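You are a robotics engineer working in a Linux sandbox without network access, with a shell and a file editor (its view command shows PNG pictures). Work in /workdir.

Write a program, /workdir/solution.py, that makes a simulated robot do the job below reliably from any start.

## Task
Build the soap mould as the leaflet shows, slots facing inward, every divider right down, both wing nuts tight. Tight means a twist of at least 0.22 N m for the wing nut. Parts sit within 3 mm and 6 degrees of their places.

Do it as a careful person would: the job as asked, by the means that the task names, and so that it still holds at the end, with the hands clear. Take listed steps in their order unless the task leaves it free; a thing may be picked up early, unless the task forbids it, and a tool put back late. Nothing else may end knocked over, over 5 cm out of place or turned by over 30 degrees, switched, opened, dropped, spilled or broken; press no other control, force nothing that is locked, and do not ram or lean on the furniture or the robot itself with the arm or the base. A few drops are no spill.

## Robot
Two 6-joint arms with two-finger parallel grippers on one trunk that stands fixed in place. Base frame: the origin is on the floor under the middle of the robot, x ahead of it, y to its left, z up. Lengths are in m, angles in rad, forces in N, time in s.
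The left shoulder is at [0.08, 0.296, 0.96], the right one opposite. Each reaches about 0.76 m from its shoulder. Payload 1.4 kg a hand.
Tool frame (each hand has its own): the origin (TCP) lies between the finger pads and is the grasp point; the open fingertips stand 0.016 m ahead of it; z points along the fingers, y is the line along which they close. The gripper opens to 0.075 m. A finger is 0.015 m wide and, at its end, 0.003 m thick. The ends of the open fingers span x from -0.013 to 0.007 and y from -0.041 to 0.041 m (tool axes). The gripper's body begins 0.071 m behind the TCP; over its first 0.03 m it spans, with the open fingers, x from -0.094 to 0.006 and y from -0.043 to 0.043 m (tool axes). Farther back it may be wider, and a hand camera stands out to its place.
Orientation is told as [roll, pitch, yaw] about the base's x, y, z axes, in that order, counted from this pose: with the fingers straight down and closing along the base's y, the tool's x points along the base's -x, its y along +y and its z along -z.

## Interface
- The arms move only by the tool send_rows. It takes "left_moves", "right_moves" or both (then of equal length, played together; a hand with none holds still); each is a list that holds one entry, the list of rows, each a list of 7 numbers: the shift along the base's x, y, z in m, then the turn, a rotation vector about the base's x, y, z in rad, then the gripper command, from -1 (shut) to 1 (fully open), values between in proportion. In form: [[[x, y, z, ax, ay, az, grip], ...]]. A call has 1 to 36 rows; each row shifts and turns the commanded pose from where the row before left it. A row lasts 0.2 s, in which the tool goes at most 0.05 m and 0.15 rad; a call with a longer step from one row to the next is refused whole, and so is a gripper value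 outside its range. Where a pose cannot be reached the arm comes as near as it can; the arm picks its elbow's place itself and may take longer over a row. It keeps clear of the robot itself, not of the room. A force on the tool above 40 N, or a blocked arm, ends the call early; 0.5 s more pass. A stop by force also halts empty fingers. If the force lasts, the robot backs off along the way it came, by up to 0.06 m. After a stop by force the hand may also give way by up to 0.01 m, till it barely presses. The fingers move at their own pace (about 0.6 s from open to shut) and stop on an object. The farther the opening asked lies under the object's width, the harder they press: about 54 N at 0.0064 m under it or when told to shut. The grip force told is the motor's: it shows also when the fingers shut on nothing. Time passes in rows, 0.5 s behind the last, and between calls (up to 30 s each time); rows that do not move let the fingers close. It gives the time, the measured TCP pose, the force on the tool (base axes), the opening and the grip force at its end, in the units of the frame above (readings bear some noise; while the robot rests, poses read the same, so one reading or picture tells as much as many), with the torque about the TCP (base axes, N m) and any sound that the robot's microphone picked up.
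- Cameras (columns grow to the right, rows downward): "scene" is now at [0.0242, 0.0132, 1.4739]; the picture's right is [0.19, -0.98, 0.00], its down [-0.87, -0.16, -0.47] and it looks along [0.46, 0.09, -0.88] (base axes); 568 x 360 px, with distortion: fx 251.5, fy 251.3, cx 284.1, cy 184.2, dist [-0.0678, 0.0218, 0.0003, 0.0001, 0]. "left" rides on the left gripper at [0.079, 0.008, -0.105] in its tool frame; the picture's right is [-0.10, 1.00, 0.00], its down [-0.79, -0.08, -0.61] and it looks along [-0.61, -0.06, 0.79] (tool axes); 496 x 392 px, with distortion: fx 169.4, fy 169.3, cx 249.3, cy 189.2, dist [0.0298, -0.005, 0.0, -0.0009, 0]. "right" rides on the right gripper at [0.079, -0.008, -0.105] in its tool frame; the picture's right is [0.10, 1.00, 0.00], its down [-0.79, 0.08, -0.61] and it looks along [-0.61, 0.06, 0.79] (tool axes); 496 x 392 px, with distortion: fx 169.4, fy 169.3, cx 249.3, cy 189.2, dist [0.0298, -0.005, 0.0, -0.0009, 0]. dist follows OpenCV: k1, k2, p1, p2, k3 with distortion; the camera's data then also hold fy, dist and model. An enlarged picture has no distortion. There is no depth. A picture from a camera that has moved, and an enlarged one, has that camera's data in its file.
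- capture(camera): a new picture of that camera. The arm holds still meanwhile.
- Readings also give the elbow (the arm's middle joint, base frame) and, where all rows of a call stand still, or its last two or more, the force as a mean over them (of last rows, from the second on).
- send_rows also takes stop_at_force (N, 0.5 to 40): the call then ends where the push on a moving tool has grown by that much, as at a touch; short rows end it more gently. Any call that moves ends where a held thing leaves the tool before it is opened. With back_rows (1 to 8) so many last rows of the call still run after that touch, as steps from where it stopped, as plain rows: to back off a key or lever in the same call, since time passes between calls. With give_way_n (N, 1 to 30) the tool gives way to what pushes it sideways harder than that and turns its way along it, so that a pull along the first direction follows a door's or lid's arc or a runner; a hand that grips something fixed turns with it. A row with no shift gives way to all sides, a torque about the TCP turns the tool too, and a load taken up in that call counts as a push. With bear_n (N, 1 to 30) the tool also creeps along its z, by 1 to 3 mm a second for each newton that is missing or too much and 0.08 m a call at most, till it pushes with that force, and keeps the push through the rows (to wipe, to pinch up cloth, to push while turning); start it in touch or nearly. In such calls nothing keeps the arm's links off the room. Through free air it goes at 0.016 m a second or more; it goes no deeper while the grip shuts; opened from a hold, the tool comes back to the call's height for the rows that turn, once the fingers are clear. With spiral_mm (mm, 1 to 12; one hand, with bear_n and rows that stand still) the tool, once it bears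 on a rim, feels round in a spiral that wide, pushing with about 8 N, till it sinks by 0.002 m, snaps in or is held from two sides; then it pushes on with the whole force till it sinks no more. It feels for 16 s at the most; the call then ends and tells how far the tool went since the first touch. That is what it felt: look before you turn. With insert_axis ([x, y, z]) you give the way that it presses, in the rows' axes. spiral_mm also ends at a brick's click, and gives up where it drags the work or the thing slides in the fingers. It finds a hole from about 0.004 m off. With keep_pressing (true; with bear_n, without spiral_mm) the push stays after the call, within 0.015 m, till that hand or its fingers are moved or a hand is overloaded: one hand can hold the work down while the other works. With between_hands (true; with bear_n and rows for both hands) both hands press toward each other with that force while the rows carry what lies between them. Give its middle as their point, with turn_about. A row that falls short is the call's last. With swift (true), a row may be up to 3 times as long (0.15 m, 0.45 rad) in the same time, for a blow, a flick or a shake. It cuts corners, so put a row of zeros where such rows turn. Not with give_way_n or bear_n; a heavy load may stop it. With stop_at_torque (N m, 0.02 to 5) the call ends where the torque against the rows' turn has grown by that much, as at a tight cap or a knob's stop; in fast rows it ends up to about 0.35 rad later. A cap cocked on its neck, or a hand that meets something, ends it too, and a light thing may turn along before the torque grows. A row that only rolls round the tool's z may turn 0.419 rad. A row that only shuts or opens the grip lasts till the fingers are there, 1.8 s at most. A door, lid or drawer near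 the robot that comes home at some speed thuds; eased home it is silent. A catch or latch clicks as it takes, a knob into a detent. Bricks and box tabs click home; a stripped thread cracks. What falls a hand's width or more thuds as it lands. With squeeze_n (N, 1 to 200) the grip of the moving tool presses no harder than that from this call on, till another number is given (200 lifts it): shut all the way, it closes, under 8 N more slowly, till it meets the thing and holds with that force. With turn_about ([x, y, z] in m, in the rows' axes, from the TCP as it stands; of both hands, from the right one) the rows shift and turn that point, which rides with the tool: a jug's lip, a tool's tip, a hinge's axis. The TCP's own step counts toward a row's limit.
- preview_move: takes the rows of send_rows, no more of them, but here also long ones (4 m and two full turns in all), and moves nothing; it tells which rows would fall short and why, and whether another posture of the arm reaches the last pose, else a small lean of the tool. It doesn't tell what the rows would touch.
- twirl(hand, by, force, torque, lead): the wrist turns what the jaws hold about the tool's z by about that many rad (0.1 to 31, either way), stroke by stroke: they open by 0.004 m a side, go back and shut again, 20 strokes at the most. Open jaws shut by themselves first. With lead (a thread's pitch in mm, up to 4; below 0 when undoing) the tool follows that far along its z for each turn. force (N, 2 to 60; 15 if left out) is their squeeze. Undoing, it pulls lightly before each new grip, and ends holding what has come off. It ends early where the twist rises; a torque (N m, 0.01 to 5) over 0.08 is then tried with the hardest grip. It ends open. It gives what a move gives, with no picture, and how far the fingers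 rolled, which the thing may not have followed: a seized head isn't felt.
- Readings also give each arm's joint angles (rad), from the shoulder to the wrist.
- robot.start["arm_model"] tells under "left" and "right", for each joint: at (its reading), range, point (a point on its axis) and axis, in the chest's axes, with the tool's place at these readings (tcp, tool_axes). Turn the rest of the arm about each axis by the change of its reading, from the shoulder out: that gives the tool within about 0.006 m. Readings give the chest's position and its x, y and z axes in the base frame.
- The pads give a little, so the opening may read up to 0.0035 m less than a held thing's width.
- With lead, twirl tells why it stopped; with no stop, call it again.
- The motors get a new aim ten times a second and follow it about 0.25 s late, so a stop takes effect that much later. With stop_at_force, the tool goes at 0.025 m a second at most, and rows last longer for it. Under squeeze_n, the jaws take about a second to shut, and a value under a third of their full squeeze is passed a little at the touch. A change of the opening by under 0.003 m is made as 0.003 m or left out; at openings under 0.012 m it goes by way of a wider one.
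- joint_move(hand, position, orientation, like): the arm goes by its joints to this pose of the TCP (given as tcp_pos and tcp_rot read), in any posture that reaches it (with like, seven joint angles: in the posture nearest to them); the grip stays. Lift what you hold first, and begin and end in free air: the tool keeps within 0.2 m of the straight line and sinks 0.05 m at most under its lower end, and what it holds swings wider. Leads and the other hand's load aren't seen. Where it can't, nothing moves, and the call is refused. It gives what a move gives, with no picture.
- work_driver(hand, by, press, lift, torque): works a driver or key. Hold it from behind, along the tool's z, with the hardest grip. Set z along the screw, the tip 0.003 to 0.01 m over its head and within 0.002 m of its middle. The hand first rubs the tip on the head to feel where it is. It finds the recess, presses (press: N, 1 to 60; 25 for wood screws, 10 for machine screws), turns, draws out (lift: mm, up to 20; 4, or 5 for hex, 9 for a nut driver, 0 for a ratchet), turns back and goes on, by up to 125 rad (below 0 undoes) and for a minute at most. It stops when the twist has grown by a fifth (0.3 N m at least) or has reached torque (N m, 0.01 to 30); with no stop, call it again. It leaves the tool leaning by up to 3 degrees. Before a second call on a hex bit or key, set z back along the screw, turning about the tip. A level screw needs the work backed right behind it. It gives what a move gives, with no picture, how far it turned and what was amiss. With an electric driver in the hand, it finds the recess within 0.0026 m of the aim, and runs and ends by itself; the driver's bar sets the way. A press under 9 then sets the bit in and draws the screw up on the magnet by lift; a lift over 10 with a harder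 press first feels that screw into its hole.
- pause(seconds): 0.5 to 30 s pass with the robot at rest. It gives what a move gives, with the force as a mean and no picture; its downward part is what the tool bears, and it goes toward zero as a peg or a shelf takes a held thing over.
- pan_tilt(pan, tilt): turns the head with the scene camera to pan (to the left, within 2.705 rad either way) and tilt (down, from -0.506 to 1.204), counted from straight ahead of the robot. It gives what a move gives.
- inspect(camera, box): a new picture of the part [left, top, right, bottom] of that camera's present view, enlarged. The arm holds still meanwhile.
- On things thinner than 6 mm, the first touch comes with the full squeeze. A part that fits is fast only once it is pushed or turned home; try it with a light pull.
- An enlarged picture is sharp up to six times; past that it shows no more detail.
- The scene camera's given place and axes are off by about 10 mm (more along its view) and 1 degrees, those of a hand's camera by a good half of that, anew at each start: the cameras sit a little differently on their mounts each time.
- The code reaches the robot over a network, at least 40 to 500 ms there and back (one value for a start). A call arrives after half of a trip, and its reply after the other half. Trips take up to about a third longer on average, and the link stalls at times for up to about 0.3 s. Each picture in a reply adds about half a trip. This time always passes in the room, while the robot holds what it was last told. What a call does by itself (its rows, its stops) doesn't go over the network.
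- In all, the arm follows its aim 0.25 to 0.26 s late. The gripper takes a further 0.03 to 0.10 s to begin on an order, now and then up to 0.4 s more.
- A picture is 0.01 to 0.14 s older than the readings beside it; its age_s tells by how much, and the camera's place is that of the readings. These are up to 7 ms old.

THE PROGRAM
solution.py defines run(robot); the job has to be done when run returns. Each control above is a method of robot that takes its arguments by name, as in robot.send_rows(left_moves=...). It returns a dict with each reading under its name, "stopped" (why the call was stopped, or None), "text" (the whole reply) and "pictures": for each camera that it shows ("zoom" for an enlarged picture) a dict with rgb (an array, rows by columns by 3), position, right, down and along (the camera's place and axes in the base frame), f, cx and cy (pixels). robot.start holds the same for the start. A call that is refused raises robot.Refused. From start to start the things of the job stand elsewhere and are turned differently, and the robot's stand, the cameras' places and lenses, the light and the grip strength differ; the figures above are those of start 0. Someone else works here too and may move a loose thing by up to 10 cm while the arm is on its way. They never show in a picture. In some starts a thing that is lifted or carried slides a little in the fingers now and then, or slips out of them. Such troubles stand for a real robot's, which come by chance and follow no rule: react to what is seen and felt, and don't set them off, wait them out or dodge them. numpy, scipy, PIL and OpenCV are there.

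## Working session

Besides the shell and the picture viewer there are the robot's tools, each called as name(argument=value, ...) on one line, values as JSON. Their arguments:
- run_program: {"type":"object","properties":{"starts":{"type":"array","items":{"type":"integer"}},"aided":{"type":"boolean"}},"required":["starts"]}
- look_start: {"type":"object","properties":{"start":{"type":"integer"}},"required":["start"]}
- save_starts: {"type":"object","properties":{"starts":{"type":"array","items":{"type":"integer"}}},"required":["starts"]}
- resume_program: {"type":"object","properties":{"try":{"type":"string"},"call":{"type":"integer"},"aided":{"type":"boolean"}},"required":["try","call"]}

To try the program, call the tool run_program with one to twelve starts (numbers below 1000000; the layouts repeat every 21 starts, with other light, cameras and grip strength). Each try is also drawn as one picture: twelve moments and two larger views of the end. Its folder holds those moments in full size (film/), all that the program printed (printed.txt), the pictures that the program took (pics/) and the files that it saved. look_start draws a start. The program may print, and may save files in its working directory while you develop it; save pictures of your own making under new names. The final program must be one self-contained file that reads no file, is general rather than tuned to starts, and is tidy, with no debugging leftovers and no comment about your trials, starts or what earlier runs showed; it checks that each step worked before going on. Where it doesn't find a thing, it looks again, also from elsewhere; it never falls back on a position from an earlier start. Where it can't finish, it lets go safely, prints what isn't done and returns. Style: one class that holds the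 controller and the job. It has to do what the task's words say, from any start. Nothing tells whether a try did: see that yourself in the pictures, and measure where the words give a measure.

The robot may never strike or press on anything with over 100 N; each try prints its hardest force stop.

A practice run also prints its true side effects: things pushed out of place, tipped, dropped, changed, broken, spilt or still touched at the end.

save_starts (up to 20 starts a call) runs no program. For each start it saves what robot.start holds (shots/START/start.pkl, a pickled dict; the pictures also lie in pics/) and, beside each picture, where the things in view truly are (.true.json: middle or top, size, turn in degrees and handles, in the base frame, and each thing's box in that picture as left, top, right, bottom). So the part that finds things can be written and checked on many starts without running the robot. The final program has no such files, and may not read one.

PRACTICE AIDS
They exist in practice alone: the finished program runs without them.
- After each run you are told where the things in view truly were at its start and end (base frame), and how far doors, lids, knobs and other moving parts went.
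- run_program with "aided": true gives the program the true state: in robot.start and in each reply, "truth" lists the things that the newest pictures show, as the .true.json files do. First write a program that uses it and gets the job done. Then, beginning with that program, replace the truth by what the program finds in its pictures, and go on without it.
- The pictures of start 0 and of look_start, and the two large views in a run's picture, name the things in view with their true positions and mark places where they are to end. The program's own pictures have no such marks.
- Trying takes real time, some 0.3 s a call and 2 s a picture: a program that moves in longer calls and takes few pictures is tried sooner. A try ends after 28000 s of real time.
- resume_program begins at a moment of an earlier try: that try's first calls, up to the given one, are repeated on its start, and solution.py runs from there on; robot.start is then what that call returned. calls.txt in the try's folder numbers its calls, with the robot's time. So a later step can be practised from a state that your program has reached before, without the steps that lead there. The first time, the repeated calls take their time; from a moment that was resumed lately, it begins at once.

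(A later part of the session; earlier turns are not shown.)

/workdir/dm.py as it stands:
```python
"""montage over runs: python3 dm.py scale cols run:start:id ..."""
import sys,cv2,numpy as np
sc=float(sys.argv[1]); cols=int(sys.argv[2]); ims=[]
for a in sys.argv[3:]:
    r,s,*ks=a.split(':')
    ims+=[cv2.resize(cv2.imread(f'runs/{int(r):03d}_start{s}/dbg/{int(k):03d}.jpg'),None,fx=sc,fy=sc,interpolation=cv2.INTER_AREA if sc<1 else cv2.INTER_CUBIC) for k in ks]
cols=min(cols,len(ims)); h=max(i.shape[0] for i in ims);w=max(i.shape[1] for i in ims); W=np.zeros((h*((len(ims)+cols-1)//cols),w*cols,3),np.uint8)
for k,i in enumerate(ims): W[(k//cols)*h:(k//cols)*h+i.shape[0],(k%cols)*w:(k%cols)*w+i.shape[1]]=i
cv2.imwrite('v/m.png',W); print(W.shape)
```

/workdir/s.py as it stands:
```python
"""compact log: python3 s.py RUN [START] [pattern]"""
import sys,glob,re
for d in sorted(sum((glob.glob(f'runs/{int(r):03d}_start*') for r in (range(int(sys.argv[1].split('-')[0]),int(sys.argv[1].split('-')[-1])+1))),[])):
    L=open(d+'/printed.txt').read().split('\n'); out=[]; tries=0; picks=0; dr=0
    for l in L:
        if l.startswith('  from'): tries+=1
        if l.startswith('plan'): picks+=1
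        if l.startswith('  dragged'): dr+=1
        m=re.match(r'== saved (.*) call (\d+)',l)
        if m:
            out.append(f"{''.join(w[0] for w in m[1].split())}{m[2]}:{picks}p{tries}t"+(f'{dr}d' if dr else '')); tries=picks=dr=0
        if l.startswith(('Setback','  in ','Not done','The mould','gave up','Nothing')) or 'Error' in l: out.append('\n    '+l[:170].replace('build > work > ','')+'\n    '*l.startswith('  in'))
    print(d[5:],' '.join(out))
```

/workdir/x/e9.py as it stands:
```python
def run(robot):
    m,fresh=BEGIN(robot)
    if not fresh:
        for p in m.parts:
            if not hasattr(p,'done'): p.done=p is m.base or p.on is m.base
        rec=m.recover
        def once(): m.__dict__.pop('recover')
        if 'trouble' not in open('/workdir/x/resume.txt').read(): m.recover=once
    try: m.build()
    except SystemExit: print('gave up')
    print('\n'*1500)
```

run_program(starts=[1,3,5,6,7,8], aided=true)

```text
start 1: the program ran to its end; ended at 2646 s after 1144 calls; force stops 0; side effects: none; picture: runs/037_start1/film.png
truly, at the start (base frame, m): mould base middle [0.51, -0.091, 0.784], turned -113.0 degrees; long mould side middle [0.313, 0.275, 0.764], turned -84.0 degrees; short mould end middle [0.439, 0.193, 0.76], turned 66.0 degrees; clamp bar middle [0.296, -0.113, 0.748], turned 33.0 degrees; long mould side middle [0.37, 0.213, 0.764], turned 84.0 degrees; short mould end middle [0.457, 0.092, 0.76], turned 173.0 degrees; clamp bar middle [0.496, 0.324, 0.748], turned -39.0 degrees; long divider middle [0.396, -0.409, 0.764], turned -120.0 degrees; cross divider middle [0.308, -0.357, 0.773], turned -120.0 degrees; cross divider middle [0.337, -0.374, 0.773], turned -120.0 degrees; cross divider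 middle [0.367, -0.391, 0.773], turned -120.0 degrees; wing nut middle [0.297, -0.27, 0.747], turned 98.0 degrees; wing nut middle [0.297, -0.505, 0.747], turned -168.0 degrees; divider block middle [0.352, -0.383, 0.747], turned -120.0 degrees
truly, at the end (base frame, m): mould base middle [0.364, -0.032, 0.784], turned -95.0 degrees; long mould side middle [0.311, -0.028, 0.778], turned -95.0 degrees; short mould end middle [0.372, 0.059, 0.782], turned 175.0 degrees; clamp bar middle [0.355, -0.141, 0.804], turned 86.0 degrees; long mould side middle [0.417, -0.037, 0.778], turned 85.0 degrees; short mould end middle [0.356, -0.124, 0.782], turned -5.0 degrees; clamp bar middle [0.374, 0.077, 0.804], turned -95.0 degrees; long divider middle [0.364, -0.032, 0.78], turned -95.0 degrees; cross divider middle [0.36, -0.077, 0.789], turned 175.0 degrees; cross divider middle [0.364, -0.032, 0.789], turned 175.0 degrees; cross divider middle [0.368, 0.012, 0.789], turned 175.0 degrees; wing nut middle [0.354, -0.142, 0.822], turned 49.0 degrees; wing nut middle [0.374, 0.077, 0.822], turned -179.0 degrees; divider block middle [0.351, -0.382, 0.747], turned -118.0 degrees
lag 1.7
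  twist 57 0.12 friction 0.06 lag 1.9
  twist 49 0.207 friction 0.06 lag 2.0
  twist 41 0.233 friction 0.06 lag 2.2
  twist 33 0.247 friction 0.06 lag 2.2
#278 look l BASE z1.7 0.98/215 0.97/73 0.89/149 0.89/117 0.91/139 1.00/165 0.98/132 0.94/107 0.97/124 0.97/118 0.94/75 0.96/81 0.30/21 0.13/38 shift [-4.1  0.7 -0.6] fix [ 0.6 -0.   0.1] held [-0.9 -0.1 -0.  -0.   0.  -0.1]
  twist 25 0.217 friction 0.06 lag 2.1
  twist 17 0.35 friction 0.06 lag 2.4
#279 look l BASE z1.8 0.96/256 0.95/66 0.91/148 0.73/109 0.87/135 1.00/155 0.98/156 0.75/105 0.95/159 0.98/134 1.00/88 0.99/149 0.37/19 0.25/45 shift [-0.   0.1 -0.1] fix [-0.2  0.   0. ] held [ 0.4  0.2  0.  -0.1 -0.  -0.1]
#280 side r NUT z4.5 0.47/100 1.00/29 0.88/118 1.00/79 0.00/0 1.00/59 0.96/93 0.97/220 0.00/0 0.00/0 0.98/130 0.00/0 0.32/21 shift [0. 0. 0.] fix [0. 0. 0.]
   change [ 0.2 -0.  -3.2 -0.   0.3  0. ]
  at [-1.8  0.2  0.3  0.9  0.4 13.2] [-1.4  3.8 -0.7]
== saved wing nut call 1142 t 2637.4
The mould is built.

start 3: the program ran to its end; ended at 842 s after 537 calls; force stops 0; side effects: none; picture: runs/037_start3/film.png
truly, at the start (base frame, m): mould base middle [0.559, 0.067, 0.784], turned 100.0 degrees; long mould side middle [0.349, 0.492, 0.764], turned 87.0 degrees; short mould end middle [0.513, 0.309, 0.76], turned -157.0 degrees; clamp bar middle [0.367, 0.098, 0.748], turned -18.0 degrees; long mould side middle [0.405, 0.33, 0.764], turned -83.0 degrees; short mould end middle [0.624, 0.283, 0.76], turned -60.0 degrees; clamp bar middle [0.559, 0.426, 0.748], turned -13.0 degrees; long divider middle [0.578, -0.242, 0.764], turned -64.0 degrees; cross divider middle [0.486, -0.286, 0.773], turned -64.0 degrees; cross divider middle [0.517, -0.272, 0.773],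 turned -64.0 degrees; cross divider middle [0.547, -0.257, 0.773], turned -64.0 degrees; wing nut middle [0.415, -0.088, 0.747], turned -81.0 degrees; wing nut middle [0.335, -0.309, 0.747], turned -109.0 degrees; divider block middle [0.532, -0.264, 0.747], turned -64.0 degrees
truly, at the end (base frame, m): mould base middle [0.357, -0.007, 0.784], turned 89.0 degrees; long mould side middle [0.304, -0.006, 0.778], turned -91.0 degrees; short mould end middle [0.513, 0.309, 0.76], turned -157.0 degrees; clamp bar middle [0.465, 0.433, 0.748], turned 178.0 degrees; long mould side middle [0.41, -0.009, 0.778], turned 89.0 degrees; short mould end middle [0.624, 0.283, 0.76], turned -60.0 degrees; clamp bar middle [0.559, 0.426, 0.748], turned -13.0 degrees; long divider middle [0.578, -0.242, 0.764], turned -64.0 degrees; cross divider middle [0.486, -0.286, 0.773], turned -64.0 degrees; cross divider middle [0.517, -0.272, 0.773], turned -64.0 degrees; cross divider middle [0.547, -0.257, 0.773], turned -64.0 degrees; wing nut middle [0.388, -0.225, 0.75], turned 177.0 degrees; wing nut middle [0.335, -0.309, 0.747], turned -109.0 degrees; leaflet middle [0.828, 0.062, 0.873], turned -84.0 degrees; divider block middle [0.532, -0.264, 0.747], turned -64.0 degrees
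ed wing nut [0.53 0.33 0.5 ] [ 350.58 -304.42  747.57] -117
located wing nut [0.44 0.36 0.31] [ 390.82 -210.42  747.57] 7
  scores [429.]
#110 choose l BASE z1.7 0.94/462 0.31/72 0.94/383 shift [-2.  -1.1  0.8] fix [-0.8 -0.1 -0. ]
  scores [482.]
#111 choose l BASE z1.8 0.94/463 0.75/152 0.82/361 shift [ 0.1 -0.2  0. ] fix [-0.5  0.  -0. ]
== saved stock call 532 t 834.3
  scores [115. 102. -41. -41. -60. -60.]
#112 choose l END z2.6 0.92/176 shift [-0.4 -0.4 -2.3] fix [-0.1 -0.2 -0. ]
  scores [95. 95. 81. 81. 66. 64. 56. 55.]
#113 choose l END z2.0 0.78/158 shift [-0.3 -0.1 -0. ] fix [-0.4 -0.  -0. ]
plan short end [4.54 7.15] left slop (0, 0) tip [-21.   0.  41.] tilt [0, 0] to [353.41  92.51 762.  ] -179
  scores [ -9. -10. -26. -26. -26. -28. -28.]
#114 choose l END z1.7 0.30/29 shift [2.2 1.3 0.1] fix [-1.6 -0.   0.1]
Setback: the short end is no longer in its place.
  in build > work > fit_in > fetch > pick > approach call 537 t 841.5
== saved trouble call 537 t 841.5
gave up

start 5: the program ran to its end; ended at 1368 s after 770 calls; force stops 0; side effects: mould nut is still touched; picture: runs/037_start5/film.png
truly, at the start (base frame, m): mould base middle [0.494, -0.119, 0.784], turned 94.0 degrees; long mould side middle [0.315, 0.237, 0.764], turned 81.0 degrees; short mould end middle [0.503, 0.114, 0.76], turned -91.0 degrees; clamp bar middle [0.329, -0.003, 0.748], turned 149.0 degrees; long mould side middle [0.401, 0.253, 0.764], turned -109.0 degrees; short mould end middle [0.632, 0.16, 0.76], turned -51.0 degrees; clamp bar middle [0.588, 0.327, 0.748], turned -25.0 degrees; long divider middle [0.531, -0.419, 0.764], turned -104.0 degrees; cross divider middle [0.432, -0.395, 0.773], turned -104.0 degrees; cross divider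 middle [0.465, -0.403, 0.773], turned -104.0 degrees; cross divider middle [0.498, -0.411, 0.773], turned -104.0 degrees; wing nut middle [0.318, -0.158, 0.747], turned -92.0 degrees; wing nut middle [0.314, -0.296, 0.747], turned 149.0 degrees; divider block middle [0.482, -0.407, 0.747], turned -104.0 degrees; leaflet middle [0.76, -0.191, 0.873], turned -81.0 degrees
truly, at the end (base frame, m): mould base middle [0.358, -0.057, 0.784], turned 91.0 degrees; long mould side middle [0.411, -0.056, 0.778], turned 91.0 degrees; short mould end middle [0.356, 0.035, 0.782], turned -179.0 degrees; clamp bar middle [0.356, 0.052, 0.804], turned 92.0 degrees; long mould side middle [0.305, -0.059, 0.778], turned -89.0 degrees; short mould end middle [0.36, -0.149, 0.782], turned 2.0 degrees; clamp bar middle [0.361, -0.167, 0.804], turned 92.0 degrees; long divider middle [0.358, -0.058, 0.78], turned 91.0 degrees; cross divider middle [0.359, -0.102, 0.789], turned -179.0 degrees; cross divider middle [0.358, -0.058, 0.789], turned -178.0 degrees; cross divider middle [0.357, -0.013, 0.789], turned -178.0 degrees; wing nut middle [0.365, -0.355, 0.75], turned 57.0 degrees; wing nut middle [0.36, -0.167, 0.842], turned 115.0 degrees; divider block middle [0.478, -0.407, 0.747], turned -103.0 degrees; leaflet middle [0.76, -0.191, 0.873], turned -81.0 degrees
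. 0. 0.] fix [0. 0. 0.] held [ 0.2 -0.1 -0.1  0.3 -3.3 -0.2]
#200 load r NUT z5.7 0.73/100 shift [0. 0. 0.] fix [0. 0. 0.] held [ 0.1 -0.   0.1 -0.2 -0.1  0.7]
#201 look r BASE z1.8 0.96/253 1.00/34 0.47/43 0.55/73 0.63/83 1.00/97 0.97/219 0.88/84 0.98/226 0.82/56 0.00/22 0.76/100 shift [ 1.7 -0.8  0.2] fix [ 0.4  0.1 -0.2] held [-1.2 -0.2  0.   0.1 -0.  -0.1]
  watch [43 40 40 49 49 49 80 80 72 32 33 37 37 50 50] [0.25 0.18 1.01]
#202 side l NUT z3.4 0.98/117 0.93/27 0.00/0 0.75/82 0.91/140 0.96/99 1.00/83 0.00/0 0.97/233 1.00/126 0.00/0 0.89/103 shift [0. 0. 0.] fix [0. 0. 0.]
   change [-0.2 -0.3  1.5 -0.  -2.1 -0. ]
#203 look r BASE z6.0 0.00/61 0.00/8 0.00/0 0.45/5 0.34/69 0.94/38 0.00/0 0.00/0 0.14/212 0.91/50 0.00/0 0.71/189 shift [ 1.  -0.  -0.2] fix [ 0.4 -0.   0.1] held [-0.9  0.3  0.1 -0.1 -0.   0. ]
Setback: the base is no longer in its place.
  in build > work > fasten > start_nut > lower > feel_in > sight_seat call 770 t 1367.3
== saved trouble call 770 t 1367.3
gave up

start 6: the program ran to its end; ended at 2241 s after 1215 calls; force stops 0; side effects: none; picture: runs/037_start6/film.png
truly, at the start (base frame, m): mould base middle [0.606, 0.121, 0.784], turned 99.0 degrees; long mould side middle [0.416, 0.419, 0.764], turned -94.0 degrees; short mould end middle [0.565, 0.3, 0.76], turned -9.0 degrees; clamp bar middle [0.414, 0.039, 0.748], turned -117.0 degrees; long mould side middle [0.583, 0.376, 0.764], turned -178.0 degrees; short mould end middle [0.405, 0.158, 0.76], turned 69.0 degrees; clamp bar middle [0.559, 0.481, 0.748], turned -93.0 degrees; long divider middle [0.576, -0.235, 0.764], turned -70.0 degrees; cross divider middle [0.48, -0.27, 0.773], turned -70.0 degrees; cross divider middle [0.512, -0.258, 0.773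], turned -70.0 degrees; cross divider middle [0.544, -0.247, 0.773], turned -70.0 degrees; wing nut middle [0.465, -0.058, 0.747], turned 33.0 degrees; wing nut middle [0.411, -0.196, 0.747], turned -159.0 degrees; divider block middle [0.528, -0.252, 0.747], turned -70.0 degrees
truly, at the end (base frame, m): mould base middle [0.418, 0.015, 0.784], turned 82.0 degrees; long mould side middle [0.47, 0.008, 0.778], turned 82.0 degrees; short mould end middle [0.404, -0.076, 0.782], turned -8.0 degrees; clamp bar middle [0.401, -0.094, 0.804], turned -98.0 degrees; long mould side middle [0.365, 0.022, 0.778], turned -98.0 degrees; short mould end middle [0.431, 0.106, 0.782], turned 172.0 degrees; clamp bar middle [0.433, 0.123, 0.804], turned -98.0 degrees; long divider middle [0.418, 0.015, 0.78], turned 81.0 degrees; cross divider middle [0.411, -0.028, 0.789], turned -8.0 degrees; cross divider middle [0.417, 0.015, 0.789], turned -8.0 degrees; cross divider middle [0.424, 0.059, 0.789], turned -8.0 degrees; wing nut middle [0.402, -0.094, 0.822], turned -120.0 degrees; wing nut middle [0.434, 0.124, 0.822], turned -168.0 degrees; divider block middle [0.524, -0.254, 0.747], turned -71.0 degrees
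08 lag 1.7
  twist 63 0.117 friction 0.08 lag 1.7
  twist 55 0.143 friction 0.08 lag 1.6
  twist 47 0.227 friction 0.08 lag 2.3
  twist 39 0.253 friction 0.08 lag 2.2
#285 look l BASE z1.6 0.95/262 0.98/80 0.82/137 0.92/130 0.91/138 0.84/115 0.96/192 0.95/30 0.93/100 0.50/47 0.95/90 0.51/28 0.00/0 0.25/51 shift [-3.1 -0.4 -0.2] fix [ 0.9 -0.1  0.1] held [-1.8  0.5 -0.  -0.1 -0.   0. ]
  twist 31 0.183 friction 0.08 lag 1.8
  twist 23 0.347 friction 0.08 lag 2.5
#286 look l BASE z1.7 0.88/256 0.96/77 0.88/141 0.94/122 0.90/137 0.96/128 1.00/162 0.93/116 0.83/107 0.94/111 0.96/68 0.23/12 0.88/53 0.17/39 shift [ 0.6  0.  -0.2] fix [ 0.1 -0.1  0.1] held [ 0.4  0.3  0.  -0.1 -0.   0.1]
#287 side r NUT z4.8 0.48/32 0.95/48 0.90/115 0.78/117 1.00/43 0.97/98 1.00/127 0.00/0 0.99/212 0.00/0 1.00/124 0.00/0 0.60/36 shift [0. 0. 0.] fix [0. 0. 0.]
   change [ 2.5 -0.1 -5.1 -0.   0.2  0. ]
  at [ 0.8  0.8 -2.3  0.4 -0.  17.1] [0.  1.5 0.1]
== saved wing nut call 1213 t 2234.9
The mould is built.

start 7: the program ran to its end; ended at 1933 s after 1025 calls; force stops 0; side effects: none; picture: runs/037_start7/film.png
truly, at the start (base frame, m): mould base middle [0.531, -0.055, 0.784], turned -100.0 degrees; long mould side middle [0.323, 0.32, 0.764], turned 102.0 degrees; short mould end middle [0.477, 0.233, 0.76], turned 35.0 degrees; clamp bar middle [0.358, -0.087, 0.748], turned 19.0 degrees; long mould side middle [0.557, 0.165, 0.764], turned 1.0 degrees; short mould end middle [0.327, 0.076, 0.76], turned 48.0 degrees; clamp bar middle [0.6, 0.273, 0.748], turned 174.0 degrees; long divider middle [0.572, -0.316, 0.764], turned -74.0 degrees; cross divider middle [0.474, -0.344, 0.773], turned -74.0 degrees; cross divider middle [0.507, -0.335, 0.773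], turned -74.0 degrees; cross divider middle [0.539, -0.325, 0.773], turned -74.0 degrees; wing nut middle [0.366, -0.386, 0.747], turned 176.0 degrees; wing nut middle [0.371, -0.504, 0.747], turned -147.0 degrees; divider block middle [0.523, -0.33, 0.747], turned -74.0 degrees
truly, at the end (base frame, m): mould base middle [0.361, -0.021, 0.784], turned -96.0 degrees; long mould side middle [0.413, -0.027, 0.778], turned 84.0 degrees; short mould end middle [0.351, -0.112, 0.782], turned -6.0 degrees; clamp bar middle [0.349, -0.13, 0.804], turned -95.0 degrees; long mould side middle [0.307, -0.016, 0.778], turned -96.0 degrees; short mould end middle [0.37, 0.071, 0.782], turned 174.0 degrees; clamp bar middle [0.371, 0.088, 0.804], turned -96.0 degrees; long divider middle [0.36, -0.021, 0.78], turned 84.0 degrees; cross divider middle [0.356, -0.066, 0.789], turned -6.0 degrees; cross divider middle [0.36, -0.022, 0.789], turned -6.0 degrees; cross divider middle [0.364, 0.023, 0.789], turned 174.0 degrees; wing nut middle [0.349, -0.13, 0.822], turned 64.0 degrees; wing nut middle [0.372, 0.089, 0.822], turned -176.0 degrees; divider block middle [0.519, -0.331, 0.747], turned -73.0 degrees
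7 lag 1.4
  twist 64 0.133 friction 0.07 lag 1.8
  twist 56 0.19 friction 0.07 lag 1.9
  twist 48 0.227 friction 0.07 lag 2.3
  twist 40 0.117 friction 0.07 lag 1.8
  twist 32 0.243 friction 0.07 lag 2.2
#246 look l BASE z1.7 1.00/221 0.90/79 0.74/112 0.77/110 0.85/130 1.00/165 0.98/134 0.98/130 0.96/124 0.97/77 0.92/116 0.89/79 0.33/29 0.07/22 shift [-2.3 -0.9 -0.5] fix [ 1.6 -0.4  0.5] held [ 0.2  0.2 -0.  -0.1  0.   0.1]
  twist 24 0.357 friction 0.07 lag 2.6
#247 look l BASE z1.7 0.99/260 0.94/78 0.83/131 0.62/101 0.70/114 0.96/158 0.98/153 0.94/159 0.82/102 0.93/80 0.90/124 0.85/121 0.40/38 0.16/30 shift [-0.3  0.3 -0.1] fix [-0.2  0.1  0.2] held [ 0.5  0.4  0.  -0.  -0.  -0.2]
#248 side r NUT z4.4 0.73/116 0.86/30 0.88/112 0.20/64 0.00/0 1.00/62 0.85/92 0.00/0 0.98/216 0.98/128 0.00/0 0.00/0 0.66/47 shift [0. 0. 0.] fix [0. 0. 0.]
   change [-0.3 -0.1 -5.9 -0.  -1.2  0. ]
  at [ 1.3  0.8 -3.  -0.6 -0.7 18.2] [1.4 1.3 4.7]
== saved wing nut call 1023 t 1925.5
The mould is built.

start 8: the program ran to its end; ended at 1559 s after 916 calls; force stops 0; side effects: none; picture: runs/037_start8/film.png
truly, at the start (base frame, m): mould base middle [0.466, 0.127, 0.784], turned 90.0 degrees; long mould side middle [0.327, 0.284, 0.764], turned -106.0 degrees; short mould end middle [0.657, 0.478, 0.76], turned -177.0 degrees; clamp bar middle [0.303, 0.009, 0.748], turned 176.0 degrees; long mould side middle [0.41, 0.407, 0.764], turned 86.0 degrees; short mould end middle [0.512, 0.337, 0.76], turned -178.0 degrees; clamp bar middle [0.649, 0.369, 0.748], turned -16.0 degrees; long divider middle [0.604, -0.189, 0.764], turned -123.0 degrees; cross divider middle [0.518, -0.134, 0.773], turned -123.0 degrees; cross divider middle [0.546, -0.152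, 0.773], turned -123.0 degrees; cross divider middle [0.575, -0.171, 0.773], turned -123.0 degrees; wing nut middle [0.398, -0.089, 0.747], turned 40.0 degrees; wing nut middle [0.42, -0.218, 0.747], turned 72.0 degrees
truly, at the end (base frame, m): mould base middle [0.367, 0.009, 0.784], turned 82.0 degrees; long mould side middle [0.42, 0.002, 0.778], turned 82.0 degrees; short mould end middle [0.354, -0.082, 0.782], turned -8.0 degrees; clamp bar middle [0.35, -0.1, 0.804], turned 82.0 degrees; long mould side middle [0.314, 0.017, 0.778], turned -98.0 degrees; short mould end middle [0.381, 0.101, 0.782], turned 172.0 degrees; clamp bar middle [0.382, 0.118, 0.804], turned 82.0 degrees; long divider middle [0.367, 0.009, 0.78], turned -98.0 degrees; cross divider middle [0.361, -0.035, 0.789], turned 172.0 degrees; cross divider middle [0.367, 0.01, 0.789], turned 172.0 degrees; cross divider middle [0.374, 0.054, 0.789], turned 172.0 degrees; wing nut middle [0.351, -0.099, 0.822], turned -124.0 degrees; wing nut middle [0.399, -0.239, 0.75], turned 59.0 degrees; divider block middle [0.559, -0.161, 0.747], turned -122.0 degrees
block [0.51] [ 552. -164.  740.] 57
located wing nut [0.4  0.44 0.28] [ 394. -240.  740.] -114
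  scores [1113.]
#222 choose l BASE z1.6 1.00/315 0.98/98 0.93/103 0.94/149 0.95/162 1.00/188 1.00/139 0.96/189 0.98/170 1.00/124 0.80/162 0.95/100 shift [-0.5  1.9 -0.1] fix [-2.   0.3  0.2]
  scores [1117.]
#223 choose l BASE z1.7 1.00/322 0.96/107 0.98/109 0.93/144 0.95/167 0.99/186 0.99/138 0.97/188 0.98/172 1.00/122 0.71/154 0.88/104 shift [0.  0.1 0. ] fix [-0.1  0.1  0. ]
== saved stock call 912 t 1550.7
  scores [ 24.  24.  12.  12. -15. -15. -19. -19.]
#224 choose r NUT z3.8 0.58/112 shift [-0.1  1.9 -7.1] fix [-0. -0. -0.]
  scores [20. 20. 20. 20.]
#225 choose r NUT z6.0 0.36/112 shift [-0.1 -0.2  0.2] fix [-0.1 -0.   0. ]
plan wing nut [inf inf] left slop (0, 0) tip [0.   9.32 4.88] tilt [-50, -50] to [380.14 118.05 812.  ] -30
Setback: the wing nut is out of reach.
  in build > work > fasten > start_nut > fetch > plan call 916 t 1557.8
== saved trouble call 916 t 1557.8
gave up
```

```bash
cd /workdir; python3 s.py 37 | cut -c1-190 | sed 's/fit_in > fetch > //'; python3 dm.py 0.6 4 37:3:113:114 37:5:201:203 37:8:224:225
```

```text
037_start1 s69:0p0t b204:3p0t5d 
    Setback: the long side did not stay right down. 
      in fit_in > insert call 246 t 494.5
     t246:1p2t s275:0p0t ls313:1p2t ls346:1p1t se376:1p1t se408:1p1t ld440:1p1t cd470:1p1t cd507:1p2t cd551:1p2t cb583:1p1t cb640:1p4t wn873:2p1t 
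    Setback: the wing nut is no longer in its place. 
      in fasten > start_nut > fetch > pick > approach call 917 t 2032.5
     t917:3p0t s950:0p0t wn1142:1p1t 
    The mould is built.
037_start3 s68:0p0t b211:2p0t7d 
    Setback: the long side would not go in. 
      in fit_in > insert > lower call 305 t 489.3
     t305:1p9t s346:0p0t b346:0p0t 
    Setback: the long side did not stay right down. 
      in fit_in > insert call 386 t 618.3
     t386:1p1t s415:0p0t ls456:1p2t ls493:1p1t 
    Setback: the short end is no longer in its place. 
      in pick > approach call 499 t 792.6
     t499:1p0t s532:0p0t 
    Setback: the short end is no longer in its place. 
      in pick > approach call 537 t 841.5
     t537:1p0t 
    gave up
037_start5 s69:0p0t b219:4p0t5d ls250:1p1t ls285:1p1t se314:1p1t se362:2p1t ld394:1p1t cd425:1p1t cd454:1p1t cd481:1p1t cb513:1p1t cb576:2p2t 
    Setback: the wing nut slipped out of the jaws. 
      in fasten > start_nut > set_aside > fetch > put_down > travel > glide > send call 590 t 1064.7
     t590:1p0t s623:0p0t 
    Setback: the jaws did not get round the wing nut. 
      in fasten > start_nut > set_aside > fetch > pick > approach call 633 t 1132.2
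     t633:1p0t s666:0p0t 
    Setback: the jaws did not get round the wing nut. 
      in fasten > start_nut > set_aside > fetch > pick > approach call 676 t 1200.0
     t676:1p0t s709:0p0t 
    Setback: the base is no longer in its place. 
      in fasten > start_nut > lower > feel_in > sight_seat call 770 t 1367.3
     t770:3p0t 
    gave up
037_start6 s69:0p0t 
    Setback: the wing nut did not stay as it was set down. 
      in bring_base > set_aside > put_down call 176 t 272.5
     t176:5p0t s209:0p0t b310:0p0t7d ls355:1p3t 
    Setback: the long side slipped out of the jaws. 
      in pick > slide > glide > send call 388 t 610.8
     t388:2p0t s421:0p0t ls453:1p1t se486:1p1t se520:1p1t ld556:1p1t cd587:1p1t cd617:1p1t cd648:1p1t cb690:1p2t cb740:1p3t wn931:1p1t 
    Setback: the wing nut did not stay as it was set down. 
      in fasten > start_nut > fetch > put_down call 991 t 1745.4
     t991:3p0t s1024:0p0t wn1213:1p1t 
    The mould is built.
037_start7 s68:0p0t b192:2p0t6d ls225:1p1t ls266:1p2t se293:1p1t se328:1p1t ld370:1p2t cd400:1p1t cd432:1p1t cd462:1p1t cb492:1p1t cb549:1p4t wn755:2p1t 
    Setback: the wing nut did not stay as it was set down. 
      in fasten > start_nut > fetch > put_down call 796 t 1417.5
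     t796:2p0t s829:0p0t wn1023:1p1t 
    The mould is built.
037_start8 s68:0p0t b227:5p0t4d ls256:1p1t ls289:1p1t se320:1p1t se373:2p1t ld405:1p1t cd432:1p1t cd462:1p1t cd490:1p1t cb527:1p2t cb560:1p1t 
    Setback: the wing nut is not on its stud. 
      in fasten > take_nut call 752 t 1331.4
     t752:1p1t s786:0p0t wn819:0p0t 
    Setback: the wing nut is out of reach. 
      in fasten > start_nut > fetch > plan call 842 t 1459.5
     t842:2p0t s875:0p0t 
    Setback: the wing nut is out of reach. 
      in fasten > start_nut > fetch > plan call 879 t 1508.2
     t879:1p0t s912:0p0t 
    Setback: the wing nut is out of reach. 
      in fasten > start_nut > fetch > plan call 916 t 1557.8
     t916:1p0t 
    gave up
(466, 1192, 3)
```

View /workdir/v/m.png

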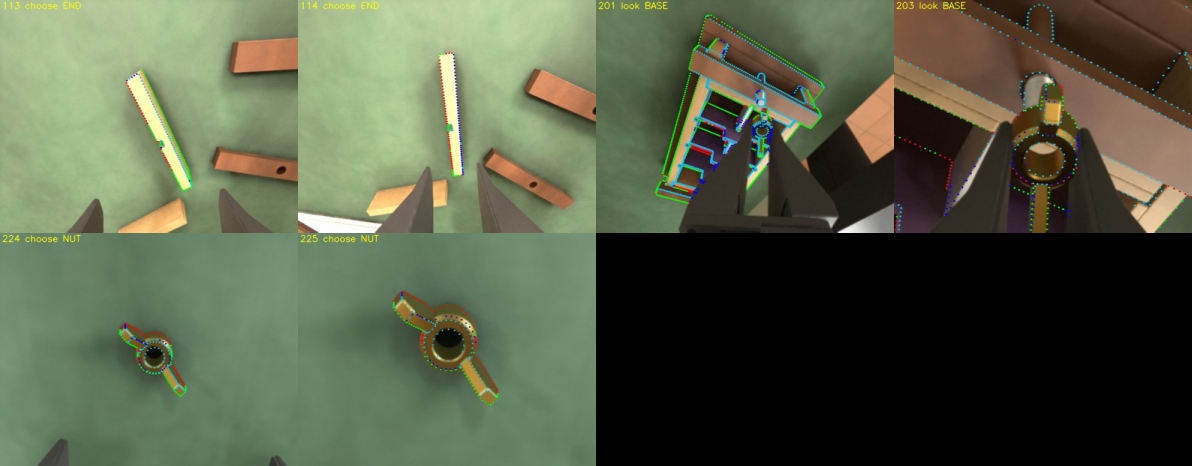

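```bash
cd /workdir && wc -l src/*.py x/dbg.py x/e9.py && cat src/c_vision.py
```

```text
  182 src/a_geom.py
   81 src/b_arm.py
  188 src/c_vision.py
  112 src/d_parts.py
  180 src/d_plan.py
  283 src/e_core.py
  140 src/f_find.py
   82 src/g_plan.py
  323 src/h_hand.py
  111 src/i_nut.py
   56 src/j_job.py
    4 src/z_run.py
   55 x/dbg.py
   11 x/e9.py
 1808 total


# ------------------------------------------------------------------ pictures

def table_colour(image, guess):
    """The colour of the green table top in a picture, or the guess where too little of it shows."""
    r, g, b = np.moveaxis(image / guess, 2, 0)
    table = (r < 1.11 * g) & (b < 1.13 * g) & (g > 0.35)
    return np.median(image[table], 0) if table.mean() > 0.05 else guess


def classify(image, table):
    """Flags for each pixel the colours it may have. The table's colour sets the white balance."""
    r, g, b = np.moveaxis((cv2.GaussianBlur(image, (0, 0), 0.6) + 2) / (table + 2) * (0.78, 1, 0.795), 2, 0)
    bright = np.maximum(np.maximum(r, g), b)
    rich = 1 - np.minimum(np.minimum(r, g), b) / bright
    hue = np.arctan2(g - b, r - g) / DEG
    green = (hue > 112) & (rich > 0.14)
    grey = (rich < 0.27) & (bright < 0.7) & ~(green & (hue > 122))
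    flags = {GREEN: green,
             GREY: cv2.morphologyEx(grey.astype(np.uint8), cv2.MORPH_OPEN, np.ones((5, 5))),
             WHITE: (rich < 0.17) & (bright > 0.7) & ~green | (image.min(2) > 213),
             PALE: (rich < 0.33) & (bright > 0.7) & ~green,
             LIGHT: (hue > 47) & (hue < 90) & (rich > 0.2) & (rich < 0.64) & (bright > 0.5),
             DARK: (hue > 10) & (hue < 49) & (rich > 0.17),
             GOLD: (hue > 47) & (hue < 105) & (rich > 0.57),
             PURPLE: (hue > -100) & (hue < -5) & (rich > 0.12)}
    return sum(mask.astype(np.uint8) * np.uint8(colour) for colour, mask in flags.items())


def make_view(picture, table):
    """An undistorted and labelled picture with its pinhole data; table is a guess at the table's colour."""
    rgb, f, centre = picture["rgb"], picture["f"], np.array([picture["cx"], picture["cy"]], float)
    if "dist" in picture:
        lens = np.array([[f, 0, centre[0]], [0, picture["fy"], centre[1]], [0, 0, 1]])
        ideal = np.array([[f, 0, centre[0]], [0, f, centre[1]], [0, 0, 1]])
        maps = cv2.initUndistortRectifyMap(lens, np.array(picture["dist"], float), None, ideal,
                                           rgb.shape[1::-1], cv2.CV_32FC1)
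        rgb = cv2.remap(rgb, *maps, cv2.INTER_LINEAR, borderMode=cv2.BORDER_REPLICATE)
    image = cv2.GaussianBlur(rgb.astype(np.float32), (0, 0), 0.7)
    axes = Rotation.from_matrix(np.array([picture[k] for k in ("right", "down", "along")]).T).as_matrix()
    table = table_colour(image, table)
    return Record(image=image, table=table, labels=classify(image, table), f=f, centre=centre,
                  size=np.array(rgb.shape[1::-1]), stated=pose(picture["position"], axes))


def project(view, points):
    return view.f * points[..., :2] / points[..., 2:].clip(1e-4) + view.centre


def read_pixels(image, pixels):
    """Interpolated values of a picture at any array of pixel places."""
    flat = pixels.astype(np.float32).reshape(len(pixels), -1, 2)
    mode = cv2.INTER_NEAREST if image.dtype == np.uint8 else cv2.INTER_LINEAR
    values = cv2.remap(image, flat[..., 0], flat[..., 1], mode, borderMode=cv2.BORDER_REPLICATE)
    return values.reshape(pixels.shape[:-1] + image.shape[2:])


def edges_in_sight(shape, frame, scene):
    """The edge points of a shape that the camera sees, and which of them border on another colour.

    frame is the shape's pose and scene a list of (shape, pose), all in the camera's frame.
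    """
    eye = inv(frame)[:3, 3]
    sight = unit(eye - shape.at)
    one, two = (shape.one * sight).sum(1), (shape.two * sight).sum(1)
    rim = (one * two < 0) & shape.convex
    seen = np.where(shape.round, rim, (np.maximum(one, two) > 0.02) | ~shape.convex)
    index = np.flatnonzero(seen & (np.abs((shape.along * sight).sum(1)) < 0.97))
    points = apply(frame, shape.at[index] + 0.15 * MM * shape.out[index])
    across = unit(np.cross(shape.along[index], sight[index]))
    across *= np.where((across * shape.out[index]).sum(1) < 0, -1, 1)[:, None]
    beyond = 3 * apply(frame, shape.at[index] + 1.0 * MM * across)
    hidden, outline = np.zeros(len(index), bool), rim[index] & ~shape.metal[index]
    for other, place in scene:
        back = inv(place)
        hidden |= crossed(other, apply(back, points), back[:3, 3])
        if other.colour == shape.colour:
            outline[outline] = ~crossed(other, apply(back, beyond[outline]), back[:3, 3])
    return index[~hidden], across[~hidden], outline[~hidden]


def search_edges(view, shape, frame, sight, reach):
    """Looks across each edge point, up to reach pixels each way, for steps of the right colours."""
    index, across, outline = sight
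    points = apply(frame, shape.at[index])
    pixels = project(view, points)
    ok = (points[:, 2] > 0.02) & (pixels > 4).all(1) & (pixels < view.size - 5).all(1) & (outline | (reach <= 4))
    if not ok.any():
        return None
    index, across, outline, points, pixels = index[ok], across[ok], outline[ok], points[ok], pixels[ok]
    along = unit(project(view, points + 0.1 * MM * shape.along[index] @ frame[:3, :3].T) - pixels)
    normal = along[:, ::-1] * (-1, 1)
    outward = project(view, points + 0.1 * MM * across @ frame[:3, :3].T) - pixels
    normal *= np.sign((normal * outward).sum(1))[:, None]
    steps = np.arange(-reach - 3, reach + 4)
    line = pixels[:, None] + steps[:, None] * normal[:, None]
    profile = sum(read_pixels(view.image, line + k * along[:, None]) for k in (-1.5, 0, 1.5)) / 3
    shade = profile.mean(2, keepdims=True)
    profile += (profile - shade) * 200 / (shade + 20)
    labels = read_pixels(view.labels, line)
    slope = norm(profile[:, 2:] - profile[:, :-2], axis=2)
    before, here, after = slope[:, 1:-3], slope[:, 2:-2], slope[:, 3:-1]
    own = labels & (shape.colour | ALSO_LOOKS.get(shape.colour, 0)) > 0
    grey = (labels & GREY > 0) & ~own
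    inner, outer = own[:, :-6] | own[:, 1:-5], labels[:, 6:] & shape.colour > 0
    covered = grey[:, :-6] | grey[:, 6:]
    right = np.where(outline[:, None], inner & ~outer, inner | outer) & ~covered | shape.metal[index, None]
    weight = np.where((here > before) & (here >= after) & (here > 6) & right, (here / 30).clip(0, 1), 0)
    fine = (0.5 * (before - after) / (before - 2 * here + after).clip(None, -1e-6)).clip(-0.5, 0.5)
    return Record(view=view, index=index, normal=normal, weight=weight, counts=outline & ~covered[:, reach],
                  found=steps[3:-3] + fine + (pixels * normal).sum(1)[:, None])


def narrowing(pixels):
    """Search reaches that close in from an error of so many pixels."""
    return [round(reach) for reach in min(pixels, 50) * 0.62 ** np.arange(6) if reach > 4.5] + [4, 3, 2, 2]


def fit(views, camera, doubt, bodies, covers=(), reaches=(12, 8, 6, 4, 3, 2, 2)):
    """Moves the camera and the bodies until their edges lie on those of the pictures.

    doubt is the covariance of the camera's pose. A body has a shape, a pose, and a slack for each shift and
    turn in its own axes; a held one is posed in the camera's frame, as are the covers, which only hide things.
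    Each body is given its match (the share of its outline found), its support (the points found) and a score.
    """
    start, rest = camera, [body.pose for body in bodies]
    prior = np.diag(np.concatenate([np.zeros(6)] + [1 / np.square(body.slack) for body in bodies]))
    prior[:6, :6] = inv(doubt)

    def frame_of(body):
        return body.pose if body.held else inv(camera) @ body.pose

    for reach in reaches:
        scene = [(body.shape, frame_of(body)) for body in bodies]
        searches = []
        for k, (shape, frame) in enumerate(scene):
            sight = edges_in_sight(shape, frame, scene + list(covers))
            searches += [(k, s) for view in views if (s := search_edges(view, shape, frame, sight, reach))]
        for _ in range(3):
            drift = np.concatenate([gap(start, camera)] +
                                   [gap(np.eye(4), inv(r) @ body.pose) for r, body in zip(rest, bodies)])
            matrix, pull = prior.copy(), -prior @ drift
            tally = np.zeros((len(bodies), 4))
            for k, s in searches:
                body, frame, rows = bodies[k], frame_of(bodies[k]), np.arange(len(s.index))
                local = body.shape.at[s.index]
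                points = apply(frame, local)
                scale = s.view.f / points[:, 2].clip(0.01)
                noise = np.hypot(max(0.7, reach / 2.5), 0.15 * MM * scale)
                misses = s.found - (project(s.view, points) * s.normal).sum(1)[:, None]
                weights = s.weight * np.exp(-0.5 * (misses / noise[:, None]) ** 2)
                best = weights.argmax(1)
                s.miss, s.trust = misses[rows, best], weights[rows, best]
                good = (s.weight[rows, best] > 0) & (np.abs(s.miss) < 1.5 * noise)
                tally[k] += (good & s.counts).sum(), s.counts.sum(), good.sum(), (s.trust - 0.3).sum()
                push = np.c_[s.normal, -(s.normal * points[:, :2]).sum(1) * scale / s.view.f] * scale[:, None]
                outer, inner = push @ camera[:3, :3].T, push @ frame[:3, :3]
                s.slopes = np.c_[-outer, -np.cross(points @ camera[:3, :3].T, outer), inner, np.cross(local, inner)]
                s.slopes[:, :6] *= not body.held
                slots = np.r_[0:6, 6 + 6 * k:12 + 6 * k]
                weighted = s.slopes.T * (s.trust / (2 * noise) ** 2)
                matrix[np.ix_(slots, slots)] += weighted @ s.slopes
                pull[slots] += weighted @ s.miss
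            step = np.linalg.solve(matrix, pull).reshape(-1, 6)
            camera = moved(camera, step[0, :3], step[0, 3:])
            for body, change in zip(bodies, step[1:]):
                body.pose = body.pose @ pose(change[:3], turn(change[3:]))
    for body, (found, wanted, support, score) in zip(bodies, tally):
        body.match, body.outline, body.support, body.score = found / max(wanted, 1), wanted, support, score
    return Record(camera=camera, doubt=inv(matrix), searches=searches)


def made_out(bodies):
    """Whether some fitted bodies, taken together, are really in the pictures."""
    return (sum((body.match - (0.35 if body.shape.colour == GOLD else 0.55)) * body.outline for body in bodies) > 0
            and sum(body.support for body in bodies) >= 25)


def silhouette(view, shape, frame, shrink=1):
    """Mask of the pixels that a shape covers, in the picture reduced by a factor."""
    mask = np.zeros(-(-view.size[::-1] // shrink), np.uint8)
    for corners in shape.solids:
        points = apply(frame, corners)
        if points[:, 2].min() > 0.01:
            pixels = (project(view, points) / shrink).clip(-5000, 5000)
            cv2.fillConvexPoly(mask, cv2.convexHull((8 * pixels).round().astype(np.int32)), 1, shift=3)
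    return mask
```

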